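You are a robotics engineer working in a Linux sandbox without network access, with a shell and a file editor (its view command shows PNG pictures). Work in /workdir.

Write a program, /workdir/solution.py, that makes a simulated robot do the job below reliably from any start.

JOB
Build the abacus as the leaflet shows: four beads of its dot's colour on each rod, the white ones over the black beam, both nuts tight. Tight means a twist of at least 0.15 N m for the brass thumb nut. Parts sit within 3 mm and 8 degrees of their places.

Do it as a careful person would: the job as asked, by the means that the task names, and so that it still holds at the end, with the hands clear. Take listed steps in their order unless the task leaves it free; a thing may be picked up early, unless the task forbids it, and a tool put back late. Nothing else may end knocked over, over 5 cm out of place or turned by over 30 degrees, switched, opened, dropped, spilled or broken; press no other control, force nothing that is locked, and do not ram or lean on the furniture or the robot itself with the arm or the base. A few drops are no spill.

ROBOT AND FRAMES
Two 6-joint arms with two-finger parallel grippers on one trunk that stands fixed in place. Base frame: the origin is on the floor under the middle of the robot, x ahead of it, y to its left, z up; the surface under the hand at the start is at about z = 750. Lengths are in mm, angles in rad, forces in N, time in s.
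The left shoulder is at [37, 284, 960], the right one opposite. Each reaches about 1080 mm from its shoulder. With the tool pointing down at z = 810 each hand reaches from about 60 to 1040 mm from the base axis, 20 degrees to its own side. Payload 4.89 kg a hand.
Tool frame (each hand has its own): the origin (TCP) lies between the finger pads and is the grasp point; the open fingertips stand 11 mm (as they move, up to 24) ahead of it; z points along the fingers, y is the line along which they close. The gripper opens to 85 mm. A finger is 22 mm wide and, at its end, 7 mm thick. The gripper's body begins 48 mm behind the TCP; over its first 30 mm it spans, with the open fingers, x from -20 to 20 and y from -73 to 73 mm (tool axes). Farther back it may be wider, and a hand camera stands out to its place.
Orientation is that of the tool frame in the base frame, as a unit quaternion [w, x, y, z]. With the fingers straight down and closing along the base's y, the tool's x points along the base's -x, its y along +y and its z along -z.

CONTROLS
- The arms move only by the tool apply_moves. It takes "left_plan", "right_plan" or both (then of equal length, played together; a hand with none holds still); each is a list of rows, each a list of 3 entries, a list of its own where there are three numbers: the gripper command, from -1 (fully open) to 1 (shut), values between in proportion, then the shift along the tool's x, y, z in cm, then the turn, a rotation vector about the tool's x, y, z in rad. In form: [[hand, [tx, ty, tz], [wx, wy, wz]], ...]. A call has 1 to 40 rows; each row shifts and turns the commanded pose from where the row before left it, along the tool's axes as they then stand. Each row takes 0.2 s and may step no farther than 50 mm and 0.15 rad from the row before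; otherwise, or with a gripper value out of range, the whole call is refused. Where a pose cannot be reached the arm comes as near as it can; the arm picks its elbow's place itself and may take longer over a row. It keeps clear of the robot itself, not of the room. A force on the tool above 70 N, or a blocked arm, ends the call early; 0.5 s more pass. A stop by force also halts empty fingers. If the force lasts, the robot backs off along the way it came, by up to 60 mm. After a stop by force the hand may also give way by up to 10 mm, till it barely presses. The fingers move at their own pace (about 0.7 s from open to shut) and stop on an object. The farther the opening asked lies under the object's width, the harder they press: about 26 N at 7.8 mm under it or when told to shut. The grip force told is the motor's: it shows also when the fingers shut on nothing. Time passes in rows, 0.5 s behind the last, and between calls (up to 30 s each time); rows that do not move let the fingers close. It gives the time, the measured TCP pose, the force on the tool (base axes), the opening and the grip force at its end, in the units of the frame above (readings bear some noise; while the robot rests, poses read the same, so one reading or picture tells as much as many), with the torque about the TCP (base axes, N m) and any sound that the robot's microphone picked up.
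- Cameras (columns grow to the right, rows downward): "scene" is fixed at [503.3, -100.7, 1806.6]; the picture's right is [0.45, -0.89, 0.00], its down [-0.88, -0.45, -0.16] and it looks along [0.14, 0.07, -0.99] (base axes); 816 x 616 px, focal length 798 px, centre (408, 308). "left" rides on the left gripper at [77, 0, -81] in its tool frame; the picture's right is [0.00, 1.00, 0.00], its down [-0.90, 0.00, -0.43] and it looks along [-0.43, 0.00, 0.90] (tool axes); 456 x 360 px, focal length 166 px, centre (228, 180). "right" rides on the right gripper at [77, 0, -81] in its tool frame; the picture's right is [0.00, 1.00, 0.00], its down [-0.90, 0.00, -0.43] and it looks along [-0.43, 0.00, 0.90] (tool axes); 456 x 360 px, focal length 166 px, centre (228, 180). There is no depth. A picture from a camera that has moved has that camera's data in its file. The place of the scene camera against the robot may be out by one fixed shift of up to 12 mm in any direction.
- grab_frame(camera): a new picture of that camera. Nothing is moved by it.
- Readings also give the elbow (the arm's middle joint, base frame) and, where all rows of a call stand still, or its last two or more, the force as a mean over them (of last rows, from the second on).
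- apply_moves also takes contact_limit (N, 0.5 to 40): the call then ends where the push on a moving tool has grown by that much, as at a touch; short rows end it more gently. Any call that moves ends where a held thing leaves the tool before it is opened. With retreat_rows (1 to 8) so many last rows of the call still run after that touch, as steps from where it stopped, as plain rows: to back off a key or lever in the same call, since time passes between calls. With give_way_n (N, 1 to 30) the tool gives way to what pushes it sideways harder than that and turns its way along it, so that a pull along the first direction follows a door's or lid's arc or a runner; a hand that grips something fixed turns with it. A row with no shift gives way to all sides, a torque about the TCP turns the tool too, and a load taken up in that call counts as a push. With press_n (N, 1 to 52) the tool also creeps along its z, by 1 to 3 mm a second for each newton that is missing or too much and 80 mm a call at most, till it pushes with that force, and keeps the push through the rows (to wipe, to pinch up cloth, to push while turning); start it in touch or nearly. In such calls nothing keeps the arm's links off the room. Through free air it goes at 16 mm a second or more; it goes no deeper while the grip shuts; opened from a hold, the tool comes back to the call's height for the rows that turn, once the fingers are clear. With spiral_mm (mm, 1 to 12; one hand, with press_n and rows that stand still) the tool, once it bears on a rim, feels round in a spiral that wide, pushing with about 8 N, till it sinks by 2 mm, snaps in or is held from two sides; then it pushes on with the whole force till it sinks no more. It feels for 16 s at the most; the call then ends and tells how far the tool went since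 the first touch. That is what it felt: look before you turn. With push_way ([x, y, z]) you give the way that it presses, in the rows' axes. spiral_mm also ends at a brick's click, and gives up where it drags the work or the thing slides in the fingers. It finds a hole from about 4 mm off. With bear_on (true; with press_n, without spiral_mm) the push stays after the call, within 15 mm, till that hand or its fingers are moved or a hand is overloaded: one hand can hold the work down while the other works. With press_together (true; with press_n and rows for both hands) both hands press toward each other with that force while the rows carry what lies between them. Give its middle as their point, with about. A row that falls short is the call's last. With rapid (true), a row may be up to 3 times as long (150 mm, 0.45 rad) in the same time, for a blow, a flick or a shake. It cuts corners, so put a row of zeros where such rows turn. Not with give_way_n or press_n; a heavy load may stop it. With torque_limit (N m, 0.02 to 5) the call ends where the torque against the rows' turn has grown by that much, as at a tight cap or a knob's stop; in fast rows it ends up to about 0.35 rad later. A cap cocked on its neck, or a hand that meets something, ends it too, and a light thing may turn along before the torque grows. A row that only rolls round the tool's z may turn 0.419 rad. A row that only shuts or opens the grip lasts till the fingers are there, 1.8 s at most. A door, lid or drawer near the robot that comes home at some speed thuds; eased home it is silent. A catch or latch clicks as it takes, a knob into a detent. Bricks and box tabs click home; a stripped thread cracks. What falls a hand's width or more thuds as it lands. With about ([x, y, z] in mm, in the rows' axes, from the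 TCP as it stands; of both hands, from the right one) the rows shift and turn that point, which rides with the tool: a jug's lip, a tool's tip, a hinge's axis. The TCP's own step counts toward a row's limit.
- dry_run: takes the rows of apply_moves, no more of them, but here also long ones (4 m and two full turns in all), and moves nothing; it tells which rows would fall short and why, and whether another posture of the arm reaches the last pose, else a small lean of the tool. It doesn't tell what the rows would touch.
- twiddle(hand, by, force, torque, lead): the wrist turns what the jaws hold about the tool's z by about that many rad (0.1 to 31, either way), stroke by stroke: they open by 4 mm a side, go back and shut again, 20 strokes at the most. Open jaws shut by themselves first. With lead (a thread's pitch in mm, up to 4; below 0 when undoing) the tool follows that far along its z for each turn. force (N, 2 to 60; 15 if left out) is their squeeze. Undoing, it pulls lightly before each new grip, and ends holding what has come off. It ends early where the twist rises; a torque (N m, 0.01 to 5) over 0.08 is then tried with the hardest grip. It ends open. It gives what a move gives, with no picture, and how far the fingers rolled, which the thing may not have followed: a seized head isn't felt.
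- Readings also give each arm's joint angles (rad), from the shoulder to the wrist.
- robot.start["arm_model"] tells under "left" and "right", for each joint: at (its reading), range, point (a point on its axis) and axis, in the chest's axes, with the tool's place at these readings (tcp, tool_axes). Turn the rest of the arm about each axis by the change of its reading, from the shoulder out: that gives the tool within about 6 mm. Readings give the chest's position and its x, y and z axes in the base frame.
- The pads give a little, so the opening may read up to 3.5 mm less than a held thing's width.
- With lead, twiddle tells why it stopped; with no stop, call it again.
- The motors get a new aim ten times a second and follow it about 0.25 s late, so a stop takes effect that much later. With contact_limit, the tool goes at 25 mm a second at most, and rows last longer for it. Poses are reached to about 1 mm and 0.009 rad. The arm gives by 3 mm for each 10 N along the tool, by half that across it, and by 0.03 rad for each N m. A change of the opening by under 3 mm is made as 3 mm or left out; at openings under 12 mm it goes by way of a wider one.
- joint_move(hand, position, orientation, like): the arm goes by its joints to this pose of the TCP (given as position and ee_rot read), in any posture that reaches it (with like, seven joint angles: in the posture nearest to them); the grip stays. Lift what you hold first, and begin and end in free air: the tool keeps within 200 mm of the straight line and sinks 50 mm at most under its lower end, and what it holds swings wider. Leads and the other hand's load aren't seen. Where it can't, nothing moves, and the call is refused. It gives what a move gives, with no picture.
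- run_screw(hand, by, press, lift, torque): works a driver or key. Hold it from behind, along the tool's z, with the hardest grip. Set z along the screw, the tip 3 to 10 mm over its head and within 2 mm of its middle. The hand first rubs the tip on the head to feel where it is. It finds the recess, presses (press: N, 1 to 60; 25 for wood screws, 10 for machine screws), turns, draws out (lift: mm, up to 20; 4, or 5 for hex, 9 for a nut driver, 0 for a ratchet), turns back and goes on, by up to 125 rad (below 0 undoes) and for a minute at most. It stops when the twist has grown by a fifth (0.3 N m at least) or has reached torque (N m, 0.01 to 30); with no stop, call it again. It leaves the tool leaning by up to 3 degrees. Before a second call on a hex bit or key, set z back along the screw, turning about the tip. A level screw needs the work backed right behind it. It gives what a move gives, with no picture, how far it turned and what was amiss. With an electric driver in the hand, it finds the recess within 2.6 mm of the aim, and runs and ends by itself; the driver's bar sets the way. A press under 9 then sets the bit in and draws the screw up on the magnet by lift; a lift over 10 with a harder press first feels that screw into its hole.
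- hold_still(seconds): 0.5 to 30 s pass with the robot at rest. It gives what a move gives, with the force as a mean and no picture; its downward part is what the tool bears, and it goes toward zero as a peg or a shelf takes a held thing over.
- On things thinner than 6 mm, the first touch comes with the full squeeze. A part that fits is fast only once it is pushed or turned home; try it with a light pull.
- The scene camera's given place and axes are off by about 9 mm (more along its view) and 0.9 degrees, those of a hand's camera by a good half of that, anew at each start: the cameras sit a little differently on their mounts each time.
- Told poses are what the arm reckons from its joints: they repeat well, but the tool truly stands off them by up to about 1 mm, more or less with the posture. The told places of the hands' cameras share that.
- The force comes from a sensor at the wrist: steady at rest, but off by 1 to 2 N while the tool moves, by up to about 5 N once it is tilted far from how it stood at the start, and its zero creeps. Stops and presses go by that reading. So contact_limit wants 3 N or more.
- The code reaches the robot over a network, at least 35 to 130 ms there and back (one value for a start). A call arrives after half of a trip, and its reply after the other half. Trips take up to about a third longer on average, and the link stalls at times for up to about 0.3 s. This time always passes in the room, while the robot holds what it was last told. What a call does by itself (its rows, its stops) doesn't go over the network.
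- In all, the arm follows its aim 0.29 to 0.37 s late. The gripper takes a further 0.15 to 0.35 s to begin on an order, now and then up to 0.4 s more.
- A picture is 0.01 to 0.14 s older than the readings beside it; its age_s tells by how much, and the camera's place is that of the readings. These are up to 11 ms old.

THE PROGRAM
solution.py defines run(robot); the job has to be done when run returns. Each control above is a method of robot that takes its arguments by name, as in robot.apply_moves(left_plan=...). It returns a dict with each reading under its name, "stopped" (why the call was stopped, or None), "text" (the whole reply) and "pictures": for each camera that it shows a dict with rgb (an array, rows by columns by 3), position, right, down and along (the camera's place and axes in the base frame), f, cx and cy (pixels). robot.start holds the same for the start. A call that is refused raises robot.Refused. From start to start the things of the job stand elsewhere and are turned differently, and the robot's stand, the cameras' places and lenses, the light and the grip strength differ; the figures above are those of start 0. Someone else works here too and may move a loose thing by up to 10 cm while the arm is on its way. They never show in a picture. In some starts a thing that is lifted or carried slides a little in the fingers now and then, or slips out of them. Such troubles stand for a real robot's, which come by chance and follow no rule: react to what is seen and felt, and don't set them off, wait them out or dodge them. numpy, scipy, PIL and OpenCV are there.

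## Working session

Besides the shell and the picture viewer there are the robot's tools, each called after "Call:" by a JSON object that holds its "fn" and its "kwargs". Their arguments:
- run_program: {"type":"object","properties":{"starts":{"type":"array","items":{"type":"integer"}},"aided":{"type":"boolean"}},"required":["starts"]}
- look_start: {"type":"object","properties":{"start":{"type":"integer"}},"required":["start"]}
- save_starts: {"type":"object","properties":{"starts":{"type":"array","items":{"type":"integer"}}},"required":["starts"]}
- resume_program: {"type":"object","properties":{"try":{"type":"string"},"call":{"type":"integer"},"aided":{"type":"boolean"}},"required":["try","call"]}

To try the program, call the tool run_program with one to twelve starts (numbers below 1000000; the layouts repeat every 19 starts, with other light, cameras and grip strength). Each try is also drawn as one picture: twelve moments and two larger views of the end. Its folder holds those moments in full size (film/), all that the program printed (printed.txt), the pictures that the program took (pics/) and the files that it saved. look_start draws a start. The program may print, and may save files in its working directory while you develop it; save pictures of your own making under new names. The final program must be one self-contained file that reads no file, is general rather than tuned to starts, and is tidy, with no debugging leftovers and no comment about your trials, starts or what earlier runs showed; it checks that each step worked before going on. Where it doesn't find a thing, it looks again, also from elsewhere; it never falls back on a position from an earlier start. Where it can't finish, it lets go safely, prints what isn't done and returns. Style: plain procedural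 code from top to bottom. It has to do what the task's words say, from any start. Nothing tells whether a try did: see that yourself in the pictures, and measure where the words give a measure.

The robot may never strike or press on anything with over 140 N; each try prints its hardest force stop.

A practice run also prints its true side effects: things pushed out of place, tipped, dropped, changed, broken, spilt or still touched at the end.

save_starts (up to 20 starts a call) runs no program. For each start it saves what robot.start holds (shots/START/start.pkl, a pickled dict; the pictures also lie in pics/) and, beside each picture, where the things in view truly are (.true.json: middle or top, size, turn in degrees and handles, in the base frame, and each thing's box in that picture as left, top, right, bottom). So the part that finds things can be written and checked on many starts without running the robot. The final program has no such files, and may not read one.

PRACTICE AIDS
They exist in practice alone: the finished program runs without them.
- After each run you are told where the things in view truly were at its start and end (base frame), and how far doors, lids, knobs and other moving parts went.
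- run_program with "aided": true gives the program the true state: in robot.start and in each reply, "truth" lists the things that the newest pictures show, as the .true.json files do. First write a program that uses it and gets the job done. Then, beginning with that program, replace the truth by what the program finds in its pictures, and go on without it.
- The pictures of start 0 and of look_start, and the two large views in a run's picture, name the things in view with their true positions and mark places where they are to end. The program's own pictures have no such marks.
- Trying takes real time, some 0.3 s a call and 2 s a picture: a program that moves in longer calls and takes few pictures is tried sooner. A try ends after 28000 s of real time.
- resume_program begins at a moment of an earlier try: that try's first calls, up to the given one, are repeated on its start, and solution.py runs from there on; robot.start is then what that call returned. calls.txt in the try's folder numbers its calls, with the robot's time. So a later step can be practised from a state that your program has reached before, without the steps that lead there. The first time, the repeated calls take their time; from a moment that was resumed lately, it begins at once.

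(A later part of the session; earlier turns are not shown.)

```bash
                break
    return best


def feel_down(hand, place, step=3.0, limit=4.0):
    """Moves slowly to a place and stops at a touch; gives how far short it stopped."""
    shift_to(hand, place, step, contact_limit=limit)
    return np.linalg.norm(tool(hand)[0] - place)


def rise(hand, by, step=15.0):
    return shift_to(hand, tool(hand)[0] + UP * by, step)


def holds(hand):
    """Whether the fingers still have a thing between them; if not, the hand counts as empty."""
    if state["held"][hand] and not 17 < gap(hand) < 29:
        state["held"][hand] = None
    return state["held"][hand] is not None


def let_go(hand):
    set_fingers(hand, OPEN)
    state["held"][hand] = None


def take(thing, part):
    """Picks a thing up, after a look from above and one from close by. Gives the hand, or None."""
    wanted, shunned = (thing["kind"], thing["colour"]), thing.setdefault("shunned", [])
    costs = {hand: plan_grasp(hand, thing, part, shunned)[0] - 0.002 * side(hand) * thing["pose"][0][1]
             + 0.5 * parked(hand) for hand in HANDS}
    hand = min(HANDS, key=lambda h: min(costs[h], 50 - 0.001 * side(h) * thing["pose"][0][1]))
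    park(other(hand))
    set_fingers(hand, OPEN)
    views = [view_from(hand, thing["pose"][0], 280, in_open=True) or view_from(hand, thing["pose"][0], 330)]
    if views[0] is None:
        return None
    if seen(views[0], apply(state["stand"], circle(40, 0))).mean() > 0.8 and not track_stand(views):
        return None
    for attempt in range(5):
        if not remeasure(thing, views) or (thing["kind"], thing["colour"]) != wanted:
            return None
        _, grasp, grip, direct = plan_grasp(hand, thing, part, shunned)
        if grasp is None:
            shunned.clear()
            return None
        hover = shifted(grasp, UP * RISE)
        if attempt and (attempt > 2 or np.linalg.norm(tool(hand)[0] - hover[0]) < 8):
            break
        if not travel(hand, hover):
            return None
        views = views[:1] + [look(hand)]
    travel(hand, hover)
    settle(hand, hover)
    short = feel_down(hand, grasp[0])
    if short > 3:
        shunned.append(grasp[1])
        rise(hand, RISE - short)
        return None
    if state["now"]["stopped"]:
        rise(hand, 1)
    place, axes = chain(invert(tool(hand)), thing["pose"])
    state["held"][hand] = {"kind": thing["kind"], "colour": thing["colour"], "direct": direct,
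                           "grip": holding(lean_of((place, axes)), place[0], place[2])}
    set_fingers(hand, 0)
    if not holds(hand):
        let_go(hand)
    rise(hand, RISE, 8)
    if not holds(hand):
        return None
    forget(thing["pose"][0], 0)
    return hand


def measure_grip(hand, view):
    """Measures how the thing lies in the fingers; tells whether it could be made out."""
    held = state["held"][hand]

    def fit_from(grip, slack):
        spread = (slack, 0.4, slack, 0.01, slack / 20, 0.005)
        x, share = fit(lambda x: [(view, chain(view["tool"], nudged(grip, x)))], spread, SHAPES[held["kind"]])
        return share, nudged(grip, x)

    share, grip = fit_from(held["grip"], 0.5)
    if share < 0.5 or np.linalg.norm(grip[0] - held["grip"][0]) > 1.2:
        starts = [nudged(held["grip"], np.array([x, 0, z, 0, lean, 0]))
                  for x, z, lean in itertools.product((-5, 0, 5), (-3, 0, 4), (-0.2, 0, 0.2))]
        share, grip = max((fit_from(start, 3.0) for start in starts), key=lambda result: result[0])
        share, grip = fit_from(grip, 3.0)
    if share > 0.35:
        held["grip"] = grip
    return share > 0.35


def lay_down(hand, keep_off=()):
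    """Lays the held thing flat on a free spot of the board that both hands reach well."""
    held, boxes = state["held"][hand], obstacles(hand)
    kind, lean = held["kind"], lean_of(held["grip"])
    flat = np.eye(3) if abs(lean) < 1.2 else holding(lean, 0, 0)[1].T @ holding(lean - np.sign(lean) * np.pi / 2, 0, 0)[1]
    grip = (held["grip"][0], held["grip"][1] @ flat)
    load = apply(held["grip"], box_points(*EXTENTS[kind], 6))
    spots = apply(state["board"], [(x, y, 0) for x in range(-120, 121, 20) for y in range(-270, 271, 20)])
    others = stand_boxes() + [thing_box(thing) for thing in state["things"]] + list(keep_off)
    room = np.min([distance_to(spots, box) for box in others + [(state["board"], *rest) for rest in RESTS]], 0)
    far = np.max([np.linalg.norm((spots - state["roots"][h])[:, :2], axis=1) for h in HANDS], 0)
    costs = (3 * np.maximum(60 - room, 0) + np.maximum(far - 860, 0)
             + 0.1 * np.linalg.norm(spots - tool(hand)[0], axis=1))
    for spot in spots[np.argsort(costs)[:120]]:
        for pose in tool_poses(hand, grip, (spot, np.eye(3)), np.arange(12) * np.pi / 6, RISE + 15):
            lowest = np.vstack([apply(pose, load) + UP * 0.5, apply(pose, hand_points(26))])[:, 2].min()
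            pose = shifted(pose, UP * (BOARD_Z + 1.5 - lowest))
            above = shifted(pose, UP * 6)
            if min(*room_for(hand, above, OPEN, boxes), clearance(apply(above, load), boxes + list(keep_off))) < 6:
                continue
            if travel(hand, shifted(pose, UP * RISE)):
                feel_down(hand, pose[0])
                let_go(hand)
                state["things"].append({"kind": kind, "colour": held["colour"], "sure": 2.0,
                                        "pose": chain(tool(hand), held["grip"])})
                rise(hand, RISE)
            if not holds(hand):
                return
    raise GiveUp("no room to lay the %s down" % kind)


E
cat > src/70_build.py <<'E'
# ---------------------------------------------------------------- fitting the parts

def sits(view, part):
    """Whether the picture shows a part at its place on the stand."""
    kind, y, z = part
    screens = [box for box in fitted_boxes() if box[0][0][2] > state["stand"][0][2] + z + 4]
    view, goal = dict(view, screens=view["screens"] + screens), place_on_stand(y, z)
    tilt = 0.03 if kind in BARS else 0.01
    pose, share = fit_pose([view], goal, SHAPES[kind], (0.6, 0.6, 2, tilt, tilt, 0.005), (2, 1.5, 1))
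    ends = np.array([[0, -POSTS[1], 0], [0, POSTS[1], 0]]) * (kind in BARS)
    return share > 0.4 and np.abs(apply(pose, ends) - apply(goal, ends)).max() < 2.2


def check(hand, part):
    """Looks at the stand from its front, and if need be from elsewhere, for a part in its place."""
    state["fitted"].append(part)
    for yaw, lean in ((0, 0.6), (0.5, 0.4), (-0.5, 0.4)):
        view = view_from(hand, place_on_stand(part[1] / 2, part[2] / 2 + 20)[0], 230, yaw, lean)
        if view and track_stand([view]) and sits(view, part):
            return True
    state["fitted"].remove(part)
    return False


def aim(hand, part):
    """Brings the held part over its place, measuring it and the stand; tells whether it is there."""
    kind, y, _ = part
    for attempt in range(4):
        pose = over_place(hand, part, state["held"][hand]["grip"])
        if pose is None:
            return False
        before, views = place_on_stand(y, 0)[0], []
        for x in (-45, 45) if kind in BARS else (0,):
            goal = shifted(pose, state["stand"][1] @ (x, 0, 6 + 10 * attempt))
            if reaches(hand, goal) and travel(hand, goal):
                views.append(look(hand))
            if not holds(hand):
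                return False
        if not views or not measure_grip(hand, views[-1]):
            continue
        if not track_stand(views):
            view = view_from(hand, before, 300, 0.5 * (-1) ** attempt, 0.3)
            if not holds(hand) or not (view and track_stand([view])):
                return False
            continue
        grip = state["held"][hand]["grip"]
        if np.linalg.norm(place_on_stand(y, 0)[0] - before) < 10 and abs(lean_of(grip) - lean_of(
                chain(invert(pose), place_on_stand(y, 0)))) < 0.15:
            return True
    return False


def line_up(hand, part, off):
    """Sets the held part exactly over its place, or off it by so much along the stand's x and y."""
    kind, y, _ = part
    grip = state["held"][hand]["grip"]
    target = shifted(place_on_stand(y, HOVER[kind]), state["stand"][1] @ (*off, 0))
    now = chain(tool(hand), grip)[1]
    if kind in BARS:
        R = target[1] @ spin(np.pi * (now[:, 1] @ target[1][:, 1] < 0)) @ grip[1].T
    else:
        axis = tool(hand)[1] @ (0, 0, -1) if kind == "nut" else now[:, 2]
        R = swing(axis, UP) @ tool(hand)[1]
    glide(hand, (target[0] - R @ grip[0] + UP * 3, R), 15)
    settle(hand, (target[0] - R @ grip[0], R))
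    shift_to(hand, target[0] - tool(hand)[1] @ grip[0])


def thread(hand, part):
    """Lowers the held bead or bar onto its rod or posts and lets it slide home."""
    kind = part[0]
    for off in ((0, 0), (0, 0), (1.3, 0), (-1.3, 0), (0, 1.2), (0, -1.2)):
        if not aim(hand, part):
            return False
        line_up(hand, part, off)
        start = tool(hand)[0]
        if feel_down(hand, start - UP * 12, 1.5, 3.0) < 1.5:
            feel_down(hand, start - UP * (HOVER[kind] - RELEASE[kind]), 2.0 if kind in BARS else 3.0)
        if not holds(hand):
            return True
        if start[2] - tool(hand)[0][2] > ENGAGED[kind]:
            if state["now"]["stopped"]:
                rise(hand, 1)
            let_go(hand)
            shift_to(hand, start + UP * 15, 15)
            return True
        shift_to(hand, start, 5)
    return False


def post_grasp(hand, y):
    """The best pose in which a hand holds a post from the front, low down; or None."""
    boxes, best = obstacles(hand), (np.inf, None)
    for z, lean, yaw in itertools.product((30, 40, 50), np.radians((45, 55)), np.radians(np.arange(-60, 61, 15))):
        R = leaning(yaw, lean)
        pose = (place_on_stand(y, z)[0] - 14 * R[:, 2], R)
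        back = shifted(pose, 45 * unit(R[:, 0] * (1, 1, 0)) + UP * 10)
        if reaches(hand, pose, 10) and reaches(hand, back):
            room = min(clearance(arm_points(hand, p, POST_OPEN), boxes) for p in [back] + between(hand, back, pose, 16))
            cost = 0.3 * abs(yaw) - min(room, 5) + max(posture(hand, pose)[0] - 780, 0) / 30
            if room > 1.5 and cost < best[0]:
                best = (cost, (back, pose))
    return best[1]


def hold_post(hand, y):
    """Grips a post; gives the pose to draw back to afterwards, or None."""
    set_fingers(hand, POST_OPEN)
    for attempt in range(3):
        way = post_grasp(hand, y)
        if way is None or not travel(hand, way[0]):
            return None
        before = place_on_stand(y, 0)[0]
        if not track_stand([look(hand)]):
            view = view_from(hand, state["stand"][0], 250, 0, 0.6)
            if not (view and track_stand([view])):
                continue
            travel(hand, way[0])
        moved = place_on_stand(y, 0)[0] - before
        if np.linalg.norm(moved) > 5:
            continue
        settle(hand, shifted(way[0], moved))
        if feel_down(hand, way[1][0] + moved, 4.0) < 3:
            set_fingers(hand, 0)
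            if 11 < gap(hand) < 19:
                return way[0][0] - way[1][0]
        leave_post(hand, way[0][0] - tool(hand)[0])
    return None


def leave_post(hand, back):
    set_fingers(hand, POST_OPEN)
    shift_to(hand, tool(hand)[0] + back, 10)


def in_reach(stand, spare):
    """Whether the bars and both nuts can be fitted with upright tools to a stand at this pose."""
    def upright_at(hand, y):
        return reaches(hand, (apply(stand, (0, y, STUD_TOP + 45)), DOWN), spare)

    flip = np.sign(stand[1][1, 1])
    return upright_at("left", flip * POSTS[1]) and upright_at("right", flip * POSTS[0]) and upright_at("right", 0)


def bring_stand_near():
    """Slides the stand toward the robot where upright tools do not reach it."""
    plate = box_points((-PLATE[0], -PLATE[1], -PLATE[2] + 3), (PLATE[0], PLATE[1], 0), 10)
    for attempt in range(12):
        if in_reach(state["stand"], 3):
            return
        best = (np.inf, None, None)
        for shift in itertools.product(range(0, -201, -10), range(-100, 101, 10), (0,)):
            shift = np.array(shift, float)
            if np.linalg.norm(shift) > best[0] or not in_reach(shifted(state["stand"], shift), 12):
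                continue
            swept = np.vstack([apply(state["stand"], plate) + shift * t for t in (0.2, 0.4, 0.6, 0.8, 1)])
            blocking = [thing for thing in state["things"] if clearance(swept, [thing_box(thing)]) < 10]
            cost = np.linalg.norm(shift) + sum(300 if thing["kind"] in BARS else 40 for thing in blocking)
            if (cost < best[0] and clearance(swept, [(state["board"], *rest) for rest in RESTS]) > 8
                    and min(map(edge_distance, swept[-len(plate):])) > 5):
                best = (cost, shift, blocking)
        _, shift, blocking = best
        if shift is None:
            break
        lane = [(shifted(state["stand"], shift * t), (-150, -130, -20), (60, 130, 20)) for t in (0, 1)]
        ways = [(hand, y) for hand in HANDS for y in POSTS
                if side(hand) * state["stand"][1][1, 1] * y > 0 and post_grasp(hand, y)]
        if blocking or not ways:
            hand = take(blocking[0], None) if blocking else None
            if hand:
                lay_down(hand, lane)
            else:
                survey()
            continue
        hand, y = min(ways, key=lambda way: np.linalg.norm(place_on_stand(way[1], 0)[0] - state["roots"][way[0]]))
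        park(other(hand))
        back = hold_post(hand, y)
        if back is not None:
            start = tool(hand)[0]
            feel_down(hand, start + shift, 4.0, 8.0)
            state["stand"] = shifted(state["stand"], (tool(hand)[0] - start) * (1, 1, 0))
            leave_post(hand, back)
            view = view_from(hand, state["stand"][0], 250, 0, 0.6)
        if back is None or not (view and track_stand([view])):
            survey()
    raise GiveUp("the stand cannot be brought within reach")


def start_nut(hand, part):
    """Sets the held nut on its stud and turns it till the thread has taken it."""
    for off in ((0, 0), (0, 0), (1, 0), (-1, 0), (0, 1), (0, -1)):
        if not aim(hand, part) or abs(state["held"][hand]["grip"][0][0]) > 1.5:
            return False
        line_up(hand, part, off)
        start = tool(hand)
        feel_down(hand, start[0] - UP * (HOVER["nut"] - RELEASE["nut"]), 1.0, 3.0)
        strokes = int(np.clip((2.3 - posture(hand, start)[1]) / 0.1, 5, 16))
        play(hand, [(np.zeros(3), (0, 0, 0.1))] * strokes, press_n=5)
        if not holds(hand):
            return False
        if start[0][2] - tool(hand)[0][2] > ENGAGED["nut"]:
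            return True
        play(hand, [(np.zeros(3), (0, 0, -0.1))] * strokes)
        shift_to(hand, start[0], 3)
    return False


def tighten(hand):
    """Turns the nut between the fingers till it is tight; tells whether it became so."""
    for _ in range(6):
        state["now"] = state["robot"].twiddle(hand=hand, by=12, force=15, torque=NUT_TORQUE, lead=1)
        if "torque asked" in str(state["now"]["stopped"]):
            return True
    return False


def screw_on(hand, part):
    """Screws the held nut onto its stud while the other hand holds the stand by the other post."""
    if not aim(hand, part) or abs(state["held"][hand]["grip"][0][0]) > 1.5:
        return False
    back = hold_post(other(hand), -part[1])
    if back is None:
        return False
    started = holds(hand) and start_nut(hand, part)
    if started:
        tight = tighten(hand)
        let_go(hand)
        rise(hand, 35, 8)
    leave_post(other(hand), back)
    park(other(hand))
    return started and tight


def add(part, colour=None):
    """Finds a loose part and fits it to the stand, trying again where something goes wrong."""
    kind = part[0]

    def wanted(thing):
        return (thing["kind"], thing["colour"]) == (kind, colour) and doubt(thing) < 3

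    def doubt(thing):
        return sum(np.linalg.norm(thing["pose"][0] - place) < 15 for place in failures)

    failures = []
    for attempt in range(14):
        if not any(map(wanted, state["things"])):
            survey()
        if not any(wanted(thing) and not doubt(thing) for thing in state["things"]) and attempt % 3 != 1:
            search(lambda thing: wanted(thing) and not doubt(thing))
        if not any(map(wanted, state["things"])):
            continue
        thing = max(filter(wanted, state["things"]), key=lambda thing: min(thing["sure"], 0.9) - 0.3 * doubt(thing))
        hand = take(thing, part)
        if hand is None:
            failures.append(thing["pose"][0])
            if not thing["shunned"]:
                survey()
            continue
        placed = state["held"][hand]["direct"] and (screw_on if kind == "nut" else thread)(hand, part)
        if holds(hand):
            measure_grip(hand, look(hand))
            lay_down(hand)
        elif check(hand, part) and (placed or kind != "nut"):
            return
        else:
            survey()
    raise GiveUp("the %s could not be fitted" % " ".join(filter(None, (colour, kind))))


def build():
    """The leaflet's steps in their order."""
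    get_bearings()
    survey()
    for first in (0, 2):
        for y, colour in zip(RODS, state["colours"]):
            for level in (first, first + 1):
                add(("bead", y, 8.0 + 16 * level), colour)
    survey()
    bring_stand_near()
    add(("beam", 0.0, SHOULDER + BAR[2]))
    for y in RODS:
        add(("bead", y, SHOULDER + 2 * BAR[2] + 8), "white")
    add(("top bar", 0.0, POST_TOP + BAR[2]))
    for y in POSTS:
        add(("nut", y, POST_TOP + 2 * BAR[2] + 10))


def run(robot):
    cameras = HANDS + ("scene",)
    state.update(robot=robot, now=robot.start, stand=None, board=None, colours=None, things=[], fitted=[],
                 held=dict.fromkeys(HANDS), opening=dict.fromkeys(HANDS, 85),
                 mounts={camera: np.zeros(6) for camera in cameras},
                 offsets={camera: np.zeros(3) for camera in cameras},
                 roots={hand: np.add(robot.start["chest position"], robot.start["arm_model"][hand]["point"][0])
                        for hand in HANDS})
    try:
        build()
        print("The abacus is built and both nuts are tight.")
    except (GiveUp, robot.Refused) as why:
        print("Not done: %s. Parts fitted: %d of 19." % (why, len(state["fitted"])))
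    for hand in HANDS:
        park(hand)
E
python3 - <<'E'
s=open('/workdir/src/10_head.py').read()
s=s.replace('''CAMERA = ''','''BARS = ("beam", "top bar")

# Heights of a held part's middle over the plate: clear of the tips, and where it is let go.
HOVER = {"bead": ROD_TOP + 12, "beam": STUD_TOP + 10, "top bar": STUD_TOP + 10, "nut": STUD_TOP + 14}
RELEASE = {"bead": ROD_TOP - 18, "beam": SHOULDER + 7, "top bar": POST_TOP + 7, "nut": STUD_TOP + 5}
# How far below its hover a part is surely on.
ENGAGED = {"bead": 14.0, "beam": 19.0, "top bar": 19.0, "nut": 6.0}
NUT_TORQUE = 0.25
OPEN, POST_OPEN, RISE = 38, 28, 40.0
CAMERA = ''')
open('/workdir/src/10_head.py','w').write(s)
s=open('/workdir/src/40_motion.py').read()
s=s.replace('''def park(hand):
    goal = (np.array([300.0, 430.0 * side(hand), 1050.0]), DOWN)
    if np.linalg.norm(tool(hand)[0] - goal[0]) > 10:
        travel(hand, goal)
''','''def rest_pose(hand):
    return np.array([300.0, 430.0 * side(hand), 1050.0]), DOWN


def parked(hand):
    return np.linalg.norm(tool(hand)[0] - rest_pose(hand)[0]) < 10


def park(hand):
    if not parked(hand):
        travel(hand, rest_pose(hand))
''')
s=s.replace('''def clearance(points, boxes):
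    return min(distance_to(points, box).min() for box in boxes)''','''def clearance(points, boxes):
    """The least distance from the points to any box; below 0 inside one."""
    middle = points.mean(0)
    size = np.linalg.norm(points - middle, axis=1).max()
    least = np.inf
    for box in boxes:
        if distance_to(middle, box) - size < least:
            least = min(least, distance_to(points, box).min())
    return least''')
open('/workdir/src/40_motion.py','w').write(s)
E
cat > devwrap.py <<'E'


# development only: logs each picture with the readings beside it, traces the steps
import pickle as _pk, time as _time, sys as _sys, os as _os
np.set_printoptions(suppress=True,precision=2,linewidth=200)
_N=[0,0]; _T0=_time.time(); _DEPTH=[0]
def _note(*a):
    with open('trace.txt','a') as f: print('%6.0f c%d p%d'%(state['now']['time'],_N[1],_N[0]-1),' '*_DEPTH[0],*a,file=f)
def _snap(): return _pk.loads(_pk.dumps({k:x for k,x in state.items() if k not in('robot','now')}))
class _Proxy:
    def __init__(s,r): s._r=r; s.start=r.start; s.Refused=r.Refused
    def __getattr__(s,name):
        def call(**kw):
            r=getattr(s._r,name)(**kw); _N[1]+=1
            if name=='grab_frame':
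                c=kw['camera']; d=dict(r['pictures'][c]); d['cam']=c; d['tag']=_sys._getframe(2).f_code.co_name+'<'+_sys._getframe(3).f_code.co_name
                d['read']={k:x for k,x in state['now'].items() if k not in('pictures','arm_model','text','truth')}
                d['truth']=r.get('truth'); d['state']=_snap(); d['call']=_N[1]
                with open('log.pkl','ab') as f: _pk.dump(d,f)
                _N[0]+=1
            elif r.get('stopped') or r.get('heard') or name!='apply_moves' or 'press_n' in kw:
                h=kw.get('hand') or ('left' if 'left_plan' in kw else 'right')
                _note('!',name,_sys._getframe(3).f_code.co_name,r.get('stopped'),r.get('heard'),r[h+'_position'],'F',r[h+'_wrist_force'],'M',r[h+'_wrist_torque'],'gap',r[h+'_finger_gap'],r.get('fingers rolled',''))
            return r
        return call
def _short(x):
    if isinstance(x,dict):
        if 'kind' in x: return '%s/%s@%s t%.0f s%.2f'%(x['kind'],x['colour'],np.round(x['pose'][0],1),np.degrees(angle_between(x['pose'][1][:,2],UP)),x['sure'])
        return 'view'
    if isinstance(x,(list,tuple)) and x and isinstance(x[0],dict): return '%dviews'%len(x)
    if isinstance(x,tuple) and len(x)==2 and isinstance(x[1],np.ndarray): return str(np.round(x[0],1))
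    if isinstance(x,float): return '%.2f'%x
    if callable(x): return ''
    return str(x)[:70].replace('\n','')
_SH=[0,None]
_fit=fit
def fit(*a,**k):
    r=_fit(*a,**k); _SH[:]=r[1],r[0]; return r
def _trace(name,enter=False,extra=None):
    f=globals()[name]
    def g(*a,**k):
        if enter: _note(name+'>',*map(_short,a))
        if name in('add','bring_stand_near'):
            with open('snaps.pkl','ab') as o: _pk.dump((_N[1],name,a,_snap()),o)
        _DEPTH[0]+=enter
        try: r=f(*a,**k)
        finally: _DEPTH[0]-=enter
        _note(name,'=',_short(r),extra(*a) if extra else '')
        return r
    globals()[name]=g
def _g(h):
    d=state['held'][h]
    return 'none' if d is None else '%s lean %.1f gap %.1f'%(d['grip'][0],np.degrees(lean_of(d['grip'])),gap(h))
_trace('add',True,lambda *a:'real %.0f'%(_time.time()-_T0))
_trace('take',True,lambda *a:' '.join(_g(h)+' R'+str(np.degrees(lean_and_yaw(h,tool(h))).round()) for h in HANDS if state['held'][h]))
for _n in('lay_down','bring_stand_near','hold_post','screw_on','search','start_nut'): _trace(_n,True)
_trace('survey',False,lambda:' '.join('%s%.2f'%((t['colour'] or t['kind'])[:2],t['sure']) for t in state['things']))
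_trace('remeasure',False,lambda t,v:_short(t)+' last %.2f'%_SH[0])
_trace('measure_grip',False,lambda h,v:_g(h)+' sh %.2f'%_SH[0])
_trace('track_stand',False,lambda v:'%s %.4f sh %.2f'%(state['stand'][0],heading(state['stand'][1][:,0]),_SH[0]))
_trace('sits',False,lambda v,p:'sh %.2f %s'%(_SH[0],_SH[1][:3]))
_trace('line_up',False,lambda h,p,o:'err %s'%(apply(invert(place_on_stand(p[1],HOVER[p[0]])),chain(tool(h),state['held'][h]['grip'])[0])))
_trace('calibrate',False,lambda h:'%s %s'%(state['mounts'][h][:3],np.degrees(state['mounts'][h][3:])))
_run=run
def run(robot):
    _run(_Proxy(robot))
    print('real',round(_time.time()-_T0))
E
./build.sh devwrap.py && python3 -m pyflakes solution.py 2>/dev/null | head; cat > t7.py <<'E'
from dev import *
for s in STARTS:
    L,st,T=layout(s); st=dict(st); st['colours']=tuple(st['colours'])
    V=[logview(d,st) for d in L]
    state['board']=board_behind(state['stand']); state['mounts']['scene']=np.zeros(6)
    calibrate_scene(V[-1]); v=remount(V[-1],state['mounts']['scene']); m=state['board'][0][:2]
    t0=time.time(); ok=track_stand([v]); state['things']=loose_things(v,m-(250,520),m+(200,520))
    B=[t for t in T if 'bead' in t['name']]; P=np.array([t['centre'] for t in B]); o=[]
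    for t in sorted(state['things'],key=lambda t:(t['kind'],t['colour'] or '',-t['sure'])):
        d=np.linalg.norm((P-t['pose'][0])[:,:2],axis=1);k=d.argmin()
        o.append('%s%s%.2f'%('' if t['kind']!='bead' and d[k]>12 or d[k]<8 and t['colour'] and t['colour'] in B[k]['name'] else '?',(t['colour'] or t['kind'].upper())[0],t['sure']))
    print(s,ok,round(time.time()-t0),*o)
    o=[];t0=time.time()
    for t,tr in zip(B,P):
        th=min(state['things'],key=lambda q:np.linalg.norm(q['pose'][0]-tr))
        c=[plan_grasp(h,th,('bead',0,8),[]) for h in HANDS]; b=min(c,key=lambda x:x[0])
        o.append('%.1f/%s'%(b[0],'-' if b[1] is None else round(np.degrees(lean_of(b[2])))))
    print('    ',round(time.time()-t0),*o)
E
python3 t7.py
```

```text
1571 solution.py
0 True 6 b1.26 b1.23 b1.22 b1.21 r1.28 r1.24 r1.23 r1.22 ?r0.32 w1.09 w1.04 w1.03 ?w0.27 ?w0.25 ?w0.05 y1.26 y1.22 y1.20 y1.19 B0.98 N1.04 N0.77 N0.47 T0.92
     6 0.0/0 inf/- 0.0/0 0.0/0 0.0/0 0.0/0 0.0/0 0.0/0 0.0/0 0.0/0 0.0/0 0.0/0 0.0/0 0.0/0 0.2/0
1 True 5 b1.24 b1.24 b1.23 b1.20 r1.28 r1.25 r1.16 r0.79 ?r0.29 w1.05 w1.04 w0.99 ?w0.30 ?w0.26 y1.28 y1.18 y1.17 y1.14 B0.90 N0.89 N0.79 N0.57 T1.00
     5 0.8/-25 0.8/25 0.5/16 0.0/0 0.2/0 0.0/0 0.3/-8 0.0/0 0.0/0 0.0/0 0.0/0 0.2/0 0.0/0 0.7/16 0.8/25
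2 True 5 b1.30 b1.24 b1.24 b0.89 r1.30 r1.28 r1.28 r1.24 w0.99 w0.99 w0.98 ?w0.25 ?w0.17 y1.23 y1.21 y1.18 y1.18 B1.14 N1.05 N1.02 N0.50 T0.87
     4 0.2/8 1.1/25 0.8/-25 0.2/-8 0.2/-8 0.2/8 0.8/25 0.6/16 0.2/-8 0.2/8 0.2/-8 0.2/-8 0.2/8 0.8/25 1.2/25
3 True 5 b1.26 b1.22 b1.19 r1.20 r1.18 r1.17 r0.58 w0.99 w0.95 w0.89 ?w0.53 ?w0.20 ?w0.11 y1.17 y1.17 y1.12 y1.04 B1.08 N1.06 N0.96 T0.85
     6 0.0/0 0.2/0 0.0/0 0.0/0 0.2/-8 0.0/0 0.6/-8 0.0/0 0.0/0 0.0/0 0.2/-8 0.0/0 0.0/0 0.2/0 inf/-
4 True 5 b1.28 b1.26 b1.25 b0.79 r1.23 r1.23 r1.22 r0.65 ?r0.31 w1.04 w1.03 w0.93 ?w0.51 ?w0.25 y1.17 y1.12 y0.86 y0.78 B1.14 N1.07 N0.80 N0.54 N0.37 T1.11
     4 0.4/-16 0.4/16 0.4/-16 0.4/16 0.4/-16 0.4/-16 0.4/16 0.4/-16 0.4/-16 0.4/-16 0.4/-16 0.4/-16 0.4/16 0.4/16 0.8/16
5 True 5 b1.26 b1.23 b1.19 b0.77 r1.27 r1.25 r1.19 r1.09 ?r0.33 w0.99 w0.95 w0.92 ?w0.59 ?w0.33 ?w0.32 ?w0.30 ?w0.23 y1.26 y1.25 y1.20 y1.19 B1.17 N1.11 N0.92 N0.46 T0.96
     7 0.0/0 0.6/16 0.4/8 0.0/0 0.0/0 0.0/0 0.3/0 0.5/16 0.0/0 0.0/0 0.0/0 0.7/-8 0.0/0 1.3/35 inf/-
7 True 5 b1.24 b1.22 b1.19 b1.13 r1.25 r1.20 r1.16 r0.82 ?r0.30 w1.06 w1.01 w0.92 ?w0.23 ?w0.19 y1.22 y1.22 y1.18 y1.16 B1.18 N1.11 N1.07 N0.53 N0.52 T1.01
     6 0.1/0 0.6/16 0.1/0 0.2/0 0.0/0 0.1/0 0.0/0 0.0/0 0.2/0 0.0/0 0.1/0 0.0/0 0.0/0 1.4/0 0.4/16
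8 True 6 b1.30 b1.29 b1.28 b1.24 ?b0.04 r1.29 r1.29 r1.27 r1.23 ?r0.33 w1.05 w1.02 w1.00 ?w0.54 ?w0.26 ?w0.17 y1.27 y1.22 y1.21 y1.11 B1.06 N1.09 N1.06 N0.52 N0.51 N0.39 T0.99
     5 0.0/0 0.1/0 0.0/0 0.0/0 0.0/0 0.0/0 0.0/0 0.0/0 0.2/8 0.1/0 0.0/0 0.0/0 0.0/0 0.1/0 2.4/-16
9 True 5 b1.29 b1.27 b1.26 b1.24 r1.27 r1.26 r1.26 r1.23 ?r0.31 w1.02 w0.97 w0.97 ?w0.36 ?w0.08 y1.25 y1.19 y1.11 y1.09 B1.10 N1.06 N1.03 N0.51 T1.26
     4 0.2/-8 0.6/16 0.2/8 0.2/-8 0.2/-8 0.2/8 0.2/8 0.2/-8 0.2/-8 0.2/-8 0.2/8 0.2/-8 0.2/8 0.2/8 inf/-
11 True 5 b1.28 b1.25 b1.23 b0.64 r1.21 r1.21 r1.20 r1.14 ?r0.32 w1.02 w1.00 w0.97 ?w0.25 ?w0.13 ?w0.13 y1.16 y1.15 y1.10 y1.08 B0.99 N1.02 N0.95 N0.45 T0.83
     7 0.0/0 inf/- 0.0/0 0.1/0 0.2/0 0.2/8 0.0/0 0.0/0 0.0/0 0.2/0 0.0/0 1.1/-8 0.1/0 0.2/8 0.1/0
13 True 5 b1.24 b1.23 b1.20 b1.20 ?b0.04 r1.28 r1.20 r1.17 r0.58 ?r0.36 w0.95 w0.93 w0.87 ?w0.52 ?w0.24 ?w0.18 ?w0.17 y1.19 y1.17 y1.16 y1.07 B1.19 N1.09 N1.07 N0.51 T1.03
     6 0.1/0 0.4/16 0.4/16 0.3/0 0.0/0 0.0/0 0.4/-16 0.0/0 0.1/0 0.6/16 0.0/0 0.1/0 0.6/8 0.6/16 inf/-
15 True 5 b1.24 b1.22 b1.21 b1.19 r1.31 r1.25 r1.25 r1.23 ?r0.32 w1.11 w1.04 w0.91 ?w0.25 ?w0.24 ?w0.18 y1.26 y1.09 y1.07 ?y0.75 B1.19 N1.04 ?N0.64 N0.53 T1.01
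     6 0.0/0 0.0/0 0.0/0 0.0/0 0.0/0 0.1/0 0.0/0 0.5/16 0.0/0 0.0/0 0.0/0 0.2/-8 0.1/0 0.0/0 1.2/0
```

```bash
cd /workdir && ls && wc -l src/* solution.py && cat build.sh && cat src/10_head* src/20_pictures*
```

```text
__pycache__
body.py
build.sh
dev.py
devwrap.py
ev1.py
ev2.py
exp1.py
lib0.py
meas1.py
meas2.py
meas3.py
meas4.py
mont.py
pics
runs
shots
solution.py
src
start0
t1.py
t2.py
t3.py
t4.py
t5.py
t6.py
t7.py
tmp
vis0.py
   124 src/10_head.py
   163 src/20_pictures.py
   145 src/30_outline.py
   225 src/40_motion.py
   202 src/50_survey.py
   142 src/55_measure.py
   201 src/60_handle.py
   302 src/70_build.py
  1571 solution.py
  3075 total
#!/bin/sh
cd /workdir; cat src/[0-9]*.py "$@" > solution.py; python3 -m py_compile solution.py && wc -l solution.py
"""Builds the abacus: coloured beads, black beam, white beads, top bar, two thumb nuts.

Things are found in the scene picture, measured by fitting their outlines to the hand
cameras' pictures, and checked again after each step. Lengths are in mm, angles in rad.
A pose is a pair (position, rotation matrix) in the robot's base frame.
"""
import functools
import itertools

import cv2
import numpy as np
from scipy.ndimage import maximum_filter
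from scipy.optimize import least_squares
from scipy.spatial.transform import Rotation

HANDS = ("left", "right")
UP = np.array([0.0, 0.0, 1.0])
DOWN = np.diag([-1.0, 1.0, -1.0])
TABLE_Z = 750.0
BOARD_Z = 759.0

# The work board in its own frame, with its two rests for the bars.
BOARD = ((-165, -320, -9), (165, 320, 0))
RESTS = (((-50, -285, 0), (-40, -155, 7)), ((80, -285, 0), (90, -155, 7)))

# The stand's own frame lies on its plate at the foot of the middle rod; y runs along
# the rods, and the dots lie on the side of -x.
PLATE = (39.3, 108.9, 18.0)
RODS, POSTS = (-45.0, 0.0, 45.0), (-88.0, 88.0)
ROD_TOP, SHOULDER, POST_TOP, STUD_TOP = 134.0, 80.0, 124.0, 145.0
DOT_X, DOT_R = -27.8, 7.0
BAR = (12.0, 104.0, 6.0)
BEAD_PROFILE = ((8.5, -8.0), (12.8, -3.9), (12.8, 3.9), (8.5, 8.0))
NUT_HEAD = ((12.6, -5.0), (12.6, 3.8), (11.1, 5.5))
NUT_COLLAR = ((8.2, -10.0), (8.2, -5.0))
COLOURS = ("red", "yellow", "blue")
EXTENTS = {"bead": ((-13, -13, -8), (13, 13, 8)), "nut": ((-13, -13, -10), (13, 13, 5.5)),
           "beam": ((-12, -104, -6), BAR), "top bar": ((-12, -104, -6), BAR)}
BARS = ("beam", "top bar")

# Heights of a held part's middle over the plate: clear of the tips, and where it is let go.
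HOVER = {"bead": ROD_TOP + 12, "beam": STUD_TOP + 10, "top bar": STUD_TOP + 10, "nut": STUD_TOP + 14}
RELEASE = {"bead": ROD_TOP - 18, "beam": SHOULDER + 7, "top bar": POST_TOP + 7, "nut": STUD_TOP + 5}
# How far below its hover a part is surely on.
ENGAGED = {"bead": 14.0, "beam": 19.0, "top bar": 19.0, "nut": 6.0}
NUT_TORQUE = 0.25
OPEN, POST_OPEN, RISE = 38, 28, 40.0
CAMERA = np.array([77.0, 0.0, -81.0])
TURN_STEP = np.radians(0.5)

state = {}


class GiveUp(Exception):
    """A step cannot be finished."""


# ---------------------------------------------------------------- geometry

def turn(vector):
    return cv2.Rodrigues(np.asarray(vector, float))[0]


def turn_vector(R):
    return Rotation.from_matrix(R).as_rotvec()


def spin(angle):
    return turn(UP * angle)


def unit(v):
    return v / max(np.linalg.norm(v), 1e-9)


def wrap(angle):
    return (angle + np.pi) % (2 * np.pi) - np.pi


def heading(v):
    return np.arctan2(v[1], v[0])


def angle_between(a, b):
    return np.arccos(np.clip(unit(a) @ unit(b), -1, 1))


def swing(a, b):
    """The shortest turn that takes direction a to direction b."""
    axis = np.cross(a, b)
    if np.linalg.norm(axis) < 1e-9:
        axis = np.cross(a, [0.6, 0.8, 0.01])
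    return turn(unit(axis) * angle_between(a, b))


def apply(pose, points):
    return np.asarray(points, float) @ pose[1].T + pose[0]


def chain(a, b):
    return apply(a, b[0]), a[1] @ b[1]


def invert(pose):
    return -pose[0] @ pose[1], pose[1].T


def shifted(pose, by):
    return pose[0] + by, pose[1]


def circle(r, z, x=0.0, y=0.0):
    a = np.arange(40) * np.pi / 20
    return np.stack([x + r * np.cos(a), y + r * np.sin(a), np.full(40, float(z))], 1)


def lathe(profile, x=0.0, y=0.0):
    return np.vstack([circle(r, z, x, y) for r, z in profile])


def corners(low, high):
    return np.array(list(itertools.product(*zip(low, high))), float)


# ---------------------------------------------------------------- pictures

def make_view(picture, offset, mount):
    """A picture with its camera; offset corrects the arm's reading, mount the camera's seat."""
    axes = np.array([picture["right"], picture["down"], picture["along"]], float).T
    left, _, right = np.linalg.svd(axes)
    rgb = np.asarray(picture["rgb"], np.float32)
    view = {"told": (picture["position"] + offset, left @ right), "f": picture["f"],
            "centre": np.array([picture["cx"], picture["cy"]]) - 0.5,
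            "rgb": rgb, "light": 255 * (rgb / 255) ** 2.2, "screens": []}
    return remount(view, mount)


def remount(view, mount):
    return dict(view, pose=chain(view["told"], (mount[:3], turn(mount[3:6]))))


def project(view, points):
    local = (np.asarray(points, float) - view["pose"][0]) @ view["pose"][1]
    return local[..., :2] / np.maximum(local[..., 2:], 1.0) * view["f"] + view["centre"]


def in_frame(view, pixels, margin=3):
    height, width = view["rgb"].shape[:2]
    return np.all((pixels > margin) & (pixels < (width - 1 - margin, height - 1 - margin)), -1)


def sample(image, pixels, kind=cv2.INTER_LINEAR):
    pixels = np.clip(pixels, -10, 2000).astype(np.float32)
    return cv2.remap(image, pixels[..., 0], pixels[..., 1], kind, borderMode=cv2.BORDER_REPLICATE)


def screened(eye, points, boxes):
    """Which points are hidden from the eye by any of the boxes (pose, low, high)."""
    hidden = np.zeros(points.shape[:-1], bool)
    for pose, low, high in boxes:
        start = (eye - pose[0]) @ pose[1]
        way = (points - eye) @ pose[1]
        way = np.where(np.abs(way) < 1e-6, 1e-6, way)
        a, b = (np.array(low) - start) / way, (np.array(high) - start) / way
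        enter, leave = np.minimum(a, b).max(-1), np.maximum(a, b).min(-1)
        hidden |= (enter < leave) & (enter < 1) & (leave > 0)
    return hidden


def seen(view, points):
    return in_frame(view, project(view, points)) & ~screened(view["pose"][0], points, view["screens"])


def tones(rgb):
    """Redness, yellowness and brightness as logarithms, which shade only shifts."""
    log = np.log(np.maximum(rgb, 0) + 10.0)
    return np.stack([log[..., 0] - log[..., 1], log[..., 1] - log[..., 2], log.mean(-1)], -1)


def tones_at(view, points):
    return tones(sample(view["rgb"], project(view, points)[None])[0])


def plan_view(view, low, high, z, step):
    """The picture laid onto the level z: its grid of places, tones and what is in sight."""
    x, y = np.meshgrid(np.arange(low[0], high[0], step), np.arange(low[1], high[1], step), indexing="ij")
    grid = np.stack([x, y, np.full(x.shape, float(z))], -1)
    return grid, tones(sample(view["rgb"], project(view, grid))), seen(view, grid)


def patch_mean(image, step, inside):
    """The mean round each pixel over the patch where inside(x, y) holds."""
    reach = int(125 / step)
    x, y = np.mgrid[-reach:reach + 1, -reach:reach + 1] * step
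    kernel = inside(x, y).astype(np.float32)
    cut = reach - int(np.abs(np.argwhere(kernel) - reach).max())
    kernel = kernel[cut:len(kernel) - cut, cut:len(kernel) - cut]
    return cv2.filter2D(image.astype(np.float32), -1, kernel / kernel.sum(), borderType=cv2.BORDER_REPLICATE)


def ring(inner, outer, sector=None):
    def inside(x, y):
        r = np.hypot(x, y)
        wedge = sector is None or np.abs(wrap(np.arctan2(y, x) - sector)) <= np.pi / 8
        return (r >= inner) & (r <= outer) & wedge
    return inside


def peaks(score, size, least, count):
    found = np.argwhere((score == maximum_filter(score, size)) & (score > least))
    return sorted(map(tuple, found), key=lambda at: -score[at])[:count]


# ---------------------------------------------------------------- finding things roughly

def spot_stand(view, low, high):
    """Rows of three dots on reddish wood, best first: (the stand's pose, its rods' colours)."""
    grid, tone, sight = plan_view(view, low, high, BOARD_Z + PLATE[2], 1.0)
    rim = patch_mean(tone, 1.0, ring(8.5, 10.5))
    d = patch_mean(tone, 1.0, ring(0, 5)) - rim
    scores = {"red": np.minimum(d[..., 0], d[..., 2] + 0.2), "yellow": np.minimum(d[..., 1], d[..., 2]),
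              "blue": -(d[..., 0] + d[..., 1]) / 2}
    spots = [[(name, grid[at], min(scores[name][at], 0.5))
              for at in peaks(scores[name] * sight * (rim[..., 0] > 0.05), 9, 0.06, 25)] for name in COLOURS]
    wood = [[x, y, 0] for x in (-12, 0, 25) for y in (-68, -22, 22, 68)]
    found = []
    for a, b in itertools.product(spots[0], spots[1]):
        if np.linalg.norm(a[1] - b[1]) > np.ptp(RODS) + 8:
            continue
        for c in spots[2]:
            for row in ((a, b, c), (b, a, c), (a, c, b)):
                names, places, values = zip(*row)
                way = places[2] - places[0]
                if abs(np.linalg.norm(way) - np.ptp(RODS)) > 7 or np.linalg.norm(places[0] + way / 2 - places[1]) > 3:
                    continue
                for sign in (1, -1):
                    R = spin(heading(sign * way) - np.pi / 2)
                    pose = (np.mean(places, 0) - R[:, 0] * DOT_X, R)
                    redness = np.median(tones_at(view, apply(pose, wood))[:, 0])
                    found.append((sum(values) * np.clip(redness, 0.02, 0.4), pose, names[::sign]))
    return [(pose, names) for _, pose, names in sorted(found, key=lambda spot: -spot[0])[:6]]


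def spot_round(view, low, high):
    """Spots of a bead's size that differ from what is round them, best first: (score, place)."""
    step, found = 1.5, []
    grid, tone, sight = plan_view(view, low, high, BOARD_Z + 8, step)
    a, b, bright = tone[..., 0], tone[..., 1], tone[..., 2]
    sectors = np.arange(8) * np.pi / 4
    for hue in (a - 0.5 * np.maximum(b - 0.5, 0), -(a + b) / 1.5, b, 0.7 * (bright - (a + 2 * b) / 3)):
        inner = np.sort([patch_mean(hue, step, ring(3, 10, s)) for s in sectors], 0)
        outer = np.sort([patch_mean(hue, step, ring(17, 22, s)) for s in sectors], 0)
        score = (inner[1:5].mean(0) - outer[4:7].mean(0)) * sight
        for i, j in peaks(score, 15, 0.14, 30):
            near = np.s_[max(i - 5, 0):i + 6, max(j - 5, 0):j + 6]
            found.append((score[i, j], grid[near][score[near] > 0.8 * score[i, j]].mean(0)))
    best = []
    for score, place in sorted(found, key=lambda spot: -spot[0]):
        if all(np.linalg.norm(place - kept) > 17 for _, kept in best):
            best.append((score, place))
    return best


def spot_bars(view, low, high, kind):
    """Strips of a bar's size and colour, best first: (score, pose)."""
    step, found = 3.0, []
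    tone = tones(view["rgb"])
    hue = tone[..., 0] - 0.3 * tone[..., 2] if kind == "top bar" else -0.5 * tone[..., 2] - tone[..., 0]
    middle = np.append((np.array(low) + high) / 2, BOARD_Z + 10)
    reach = np.linalg.norm(np.array(high) - low) / 2 + BAR[1] + 30
    square = np.stack(np.meshgrid(*[np.arange(-reach, reach, step)] * 2, [0.0], indexing="ij"), -1)[:, :, 0]
    for yaw in np.radians(np.arange(-90, 90, 4)):
        grid = apply((middle, spin(yaw)), square)
        patches = cv2.blur(sample(hue, project(view, grid)), (7, 5))
        ridge = patches - np.maximum(np.roll(patches, 7, 0), np.roll(patches, -7, 0))
        parts = np.sort([np.roll(ridge, k, 1) for k in range(-31, 32, 7)], 0)
        beyond = np.maximum(np.roll(ridge, 39, 1), 0) + np.maximum(np.roll(ridge, -39, 1), 0)
        score = (parts.mean(0) + parts[2]) / 2 - 0.1 * beyond
        score *= np.all((grid[..., :2] > low) & (grid[..., :2] < high), -1)
        found += [(score[at], (grid[at], spin(yaw))) for at in peaks(score, 11, 0.06, 3)]
    best = []
    for score, pose in sorted(found, key=lambda spot: -spot[0]):
        if seen(view, pose[0][None])[0] and all(np.linalg.norm(pose[0] - kept[0]) > 35 for _, kept in best):
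            best.append((score, pose))
    return best[:3]
```

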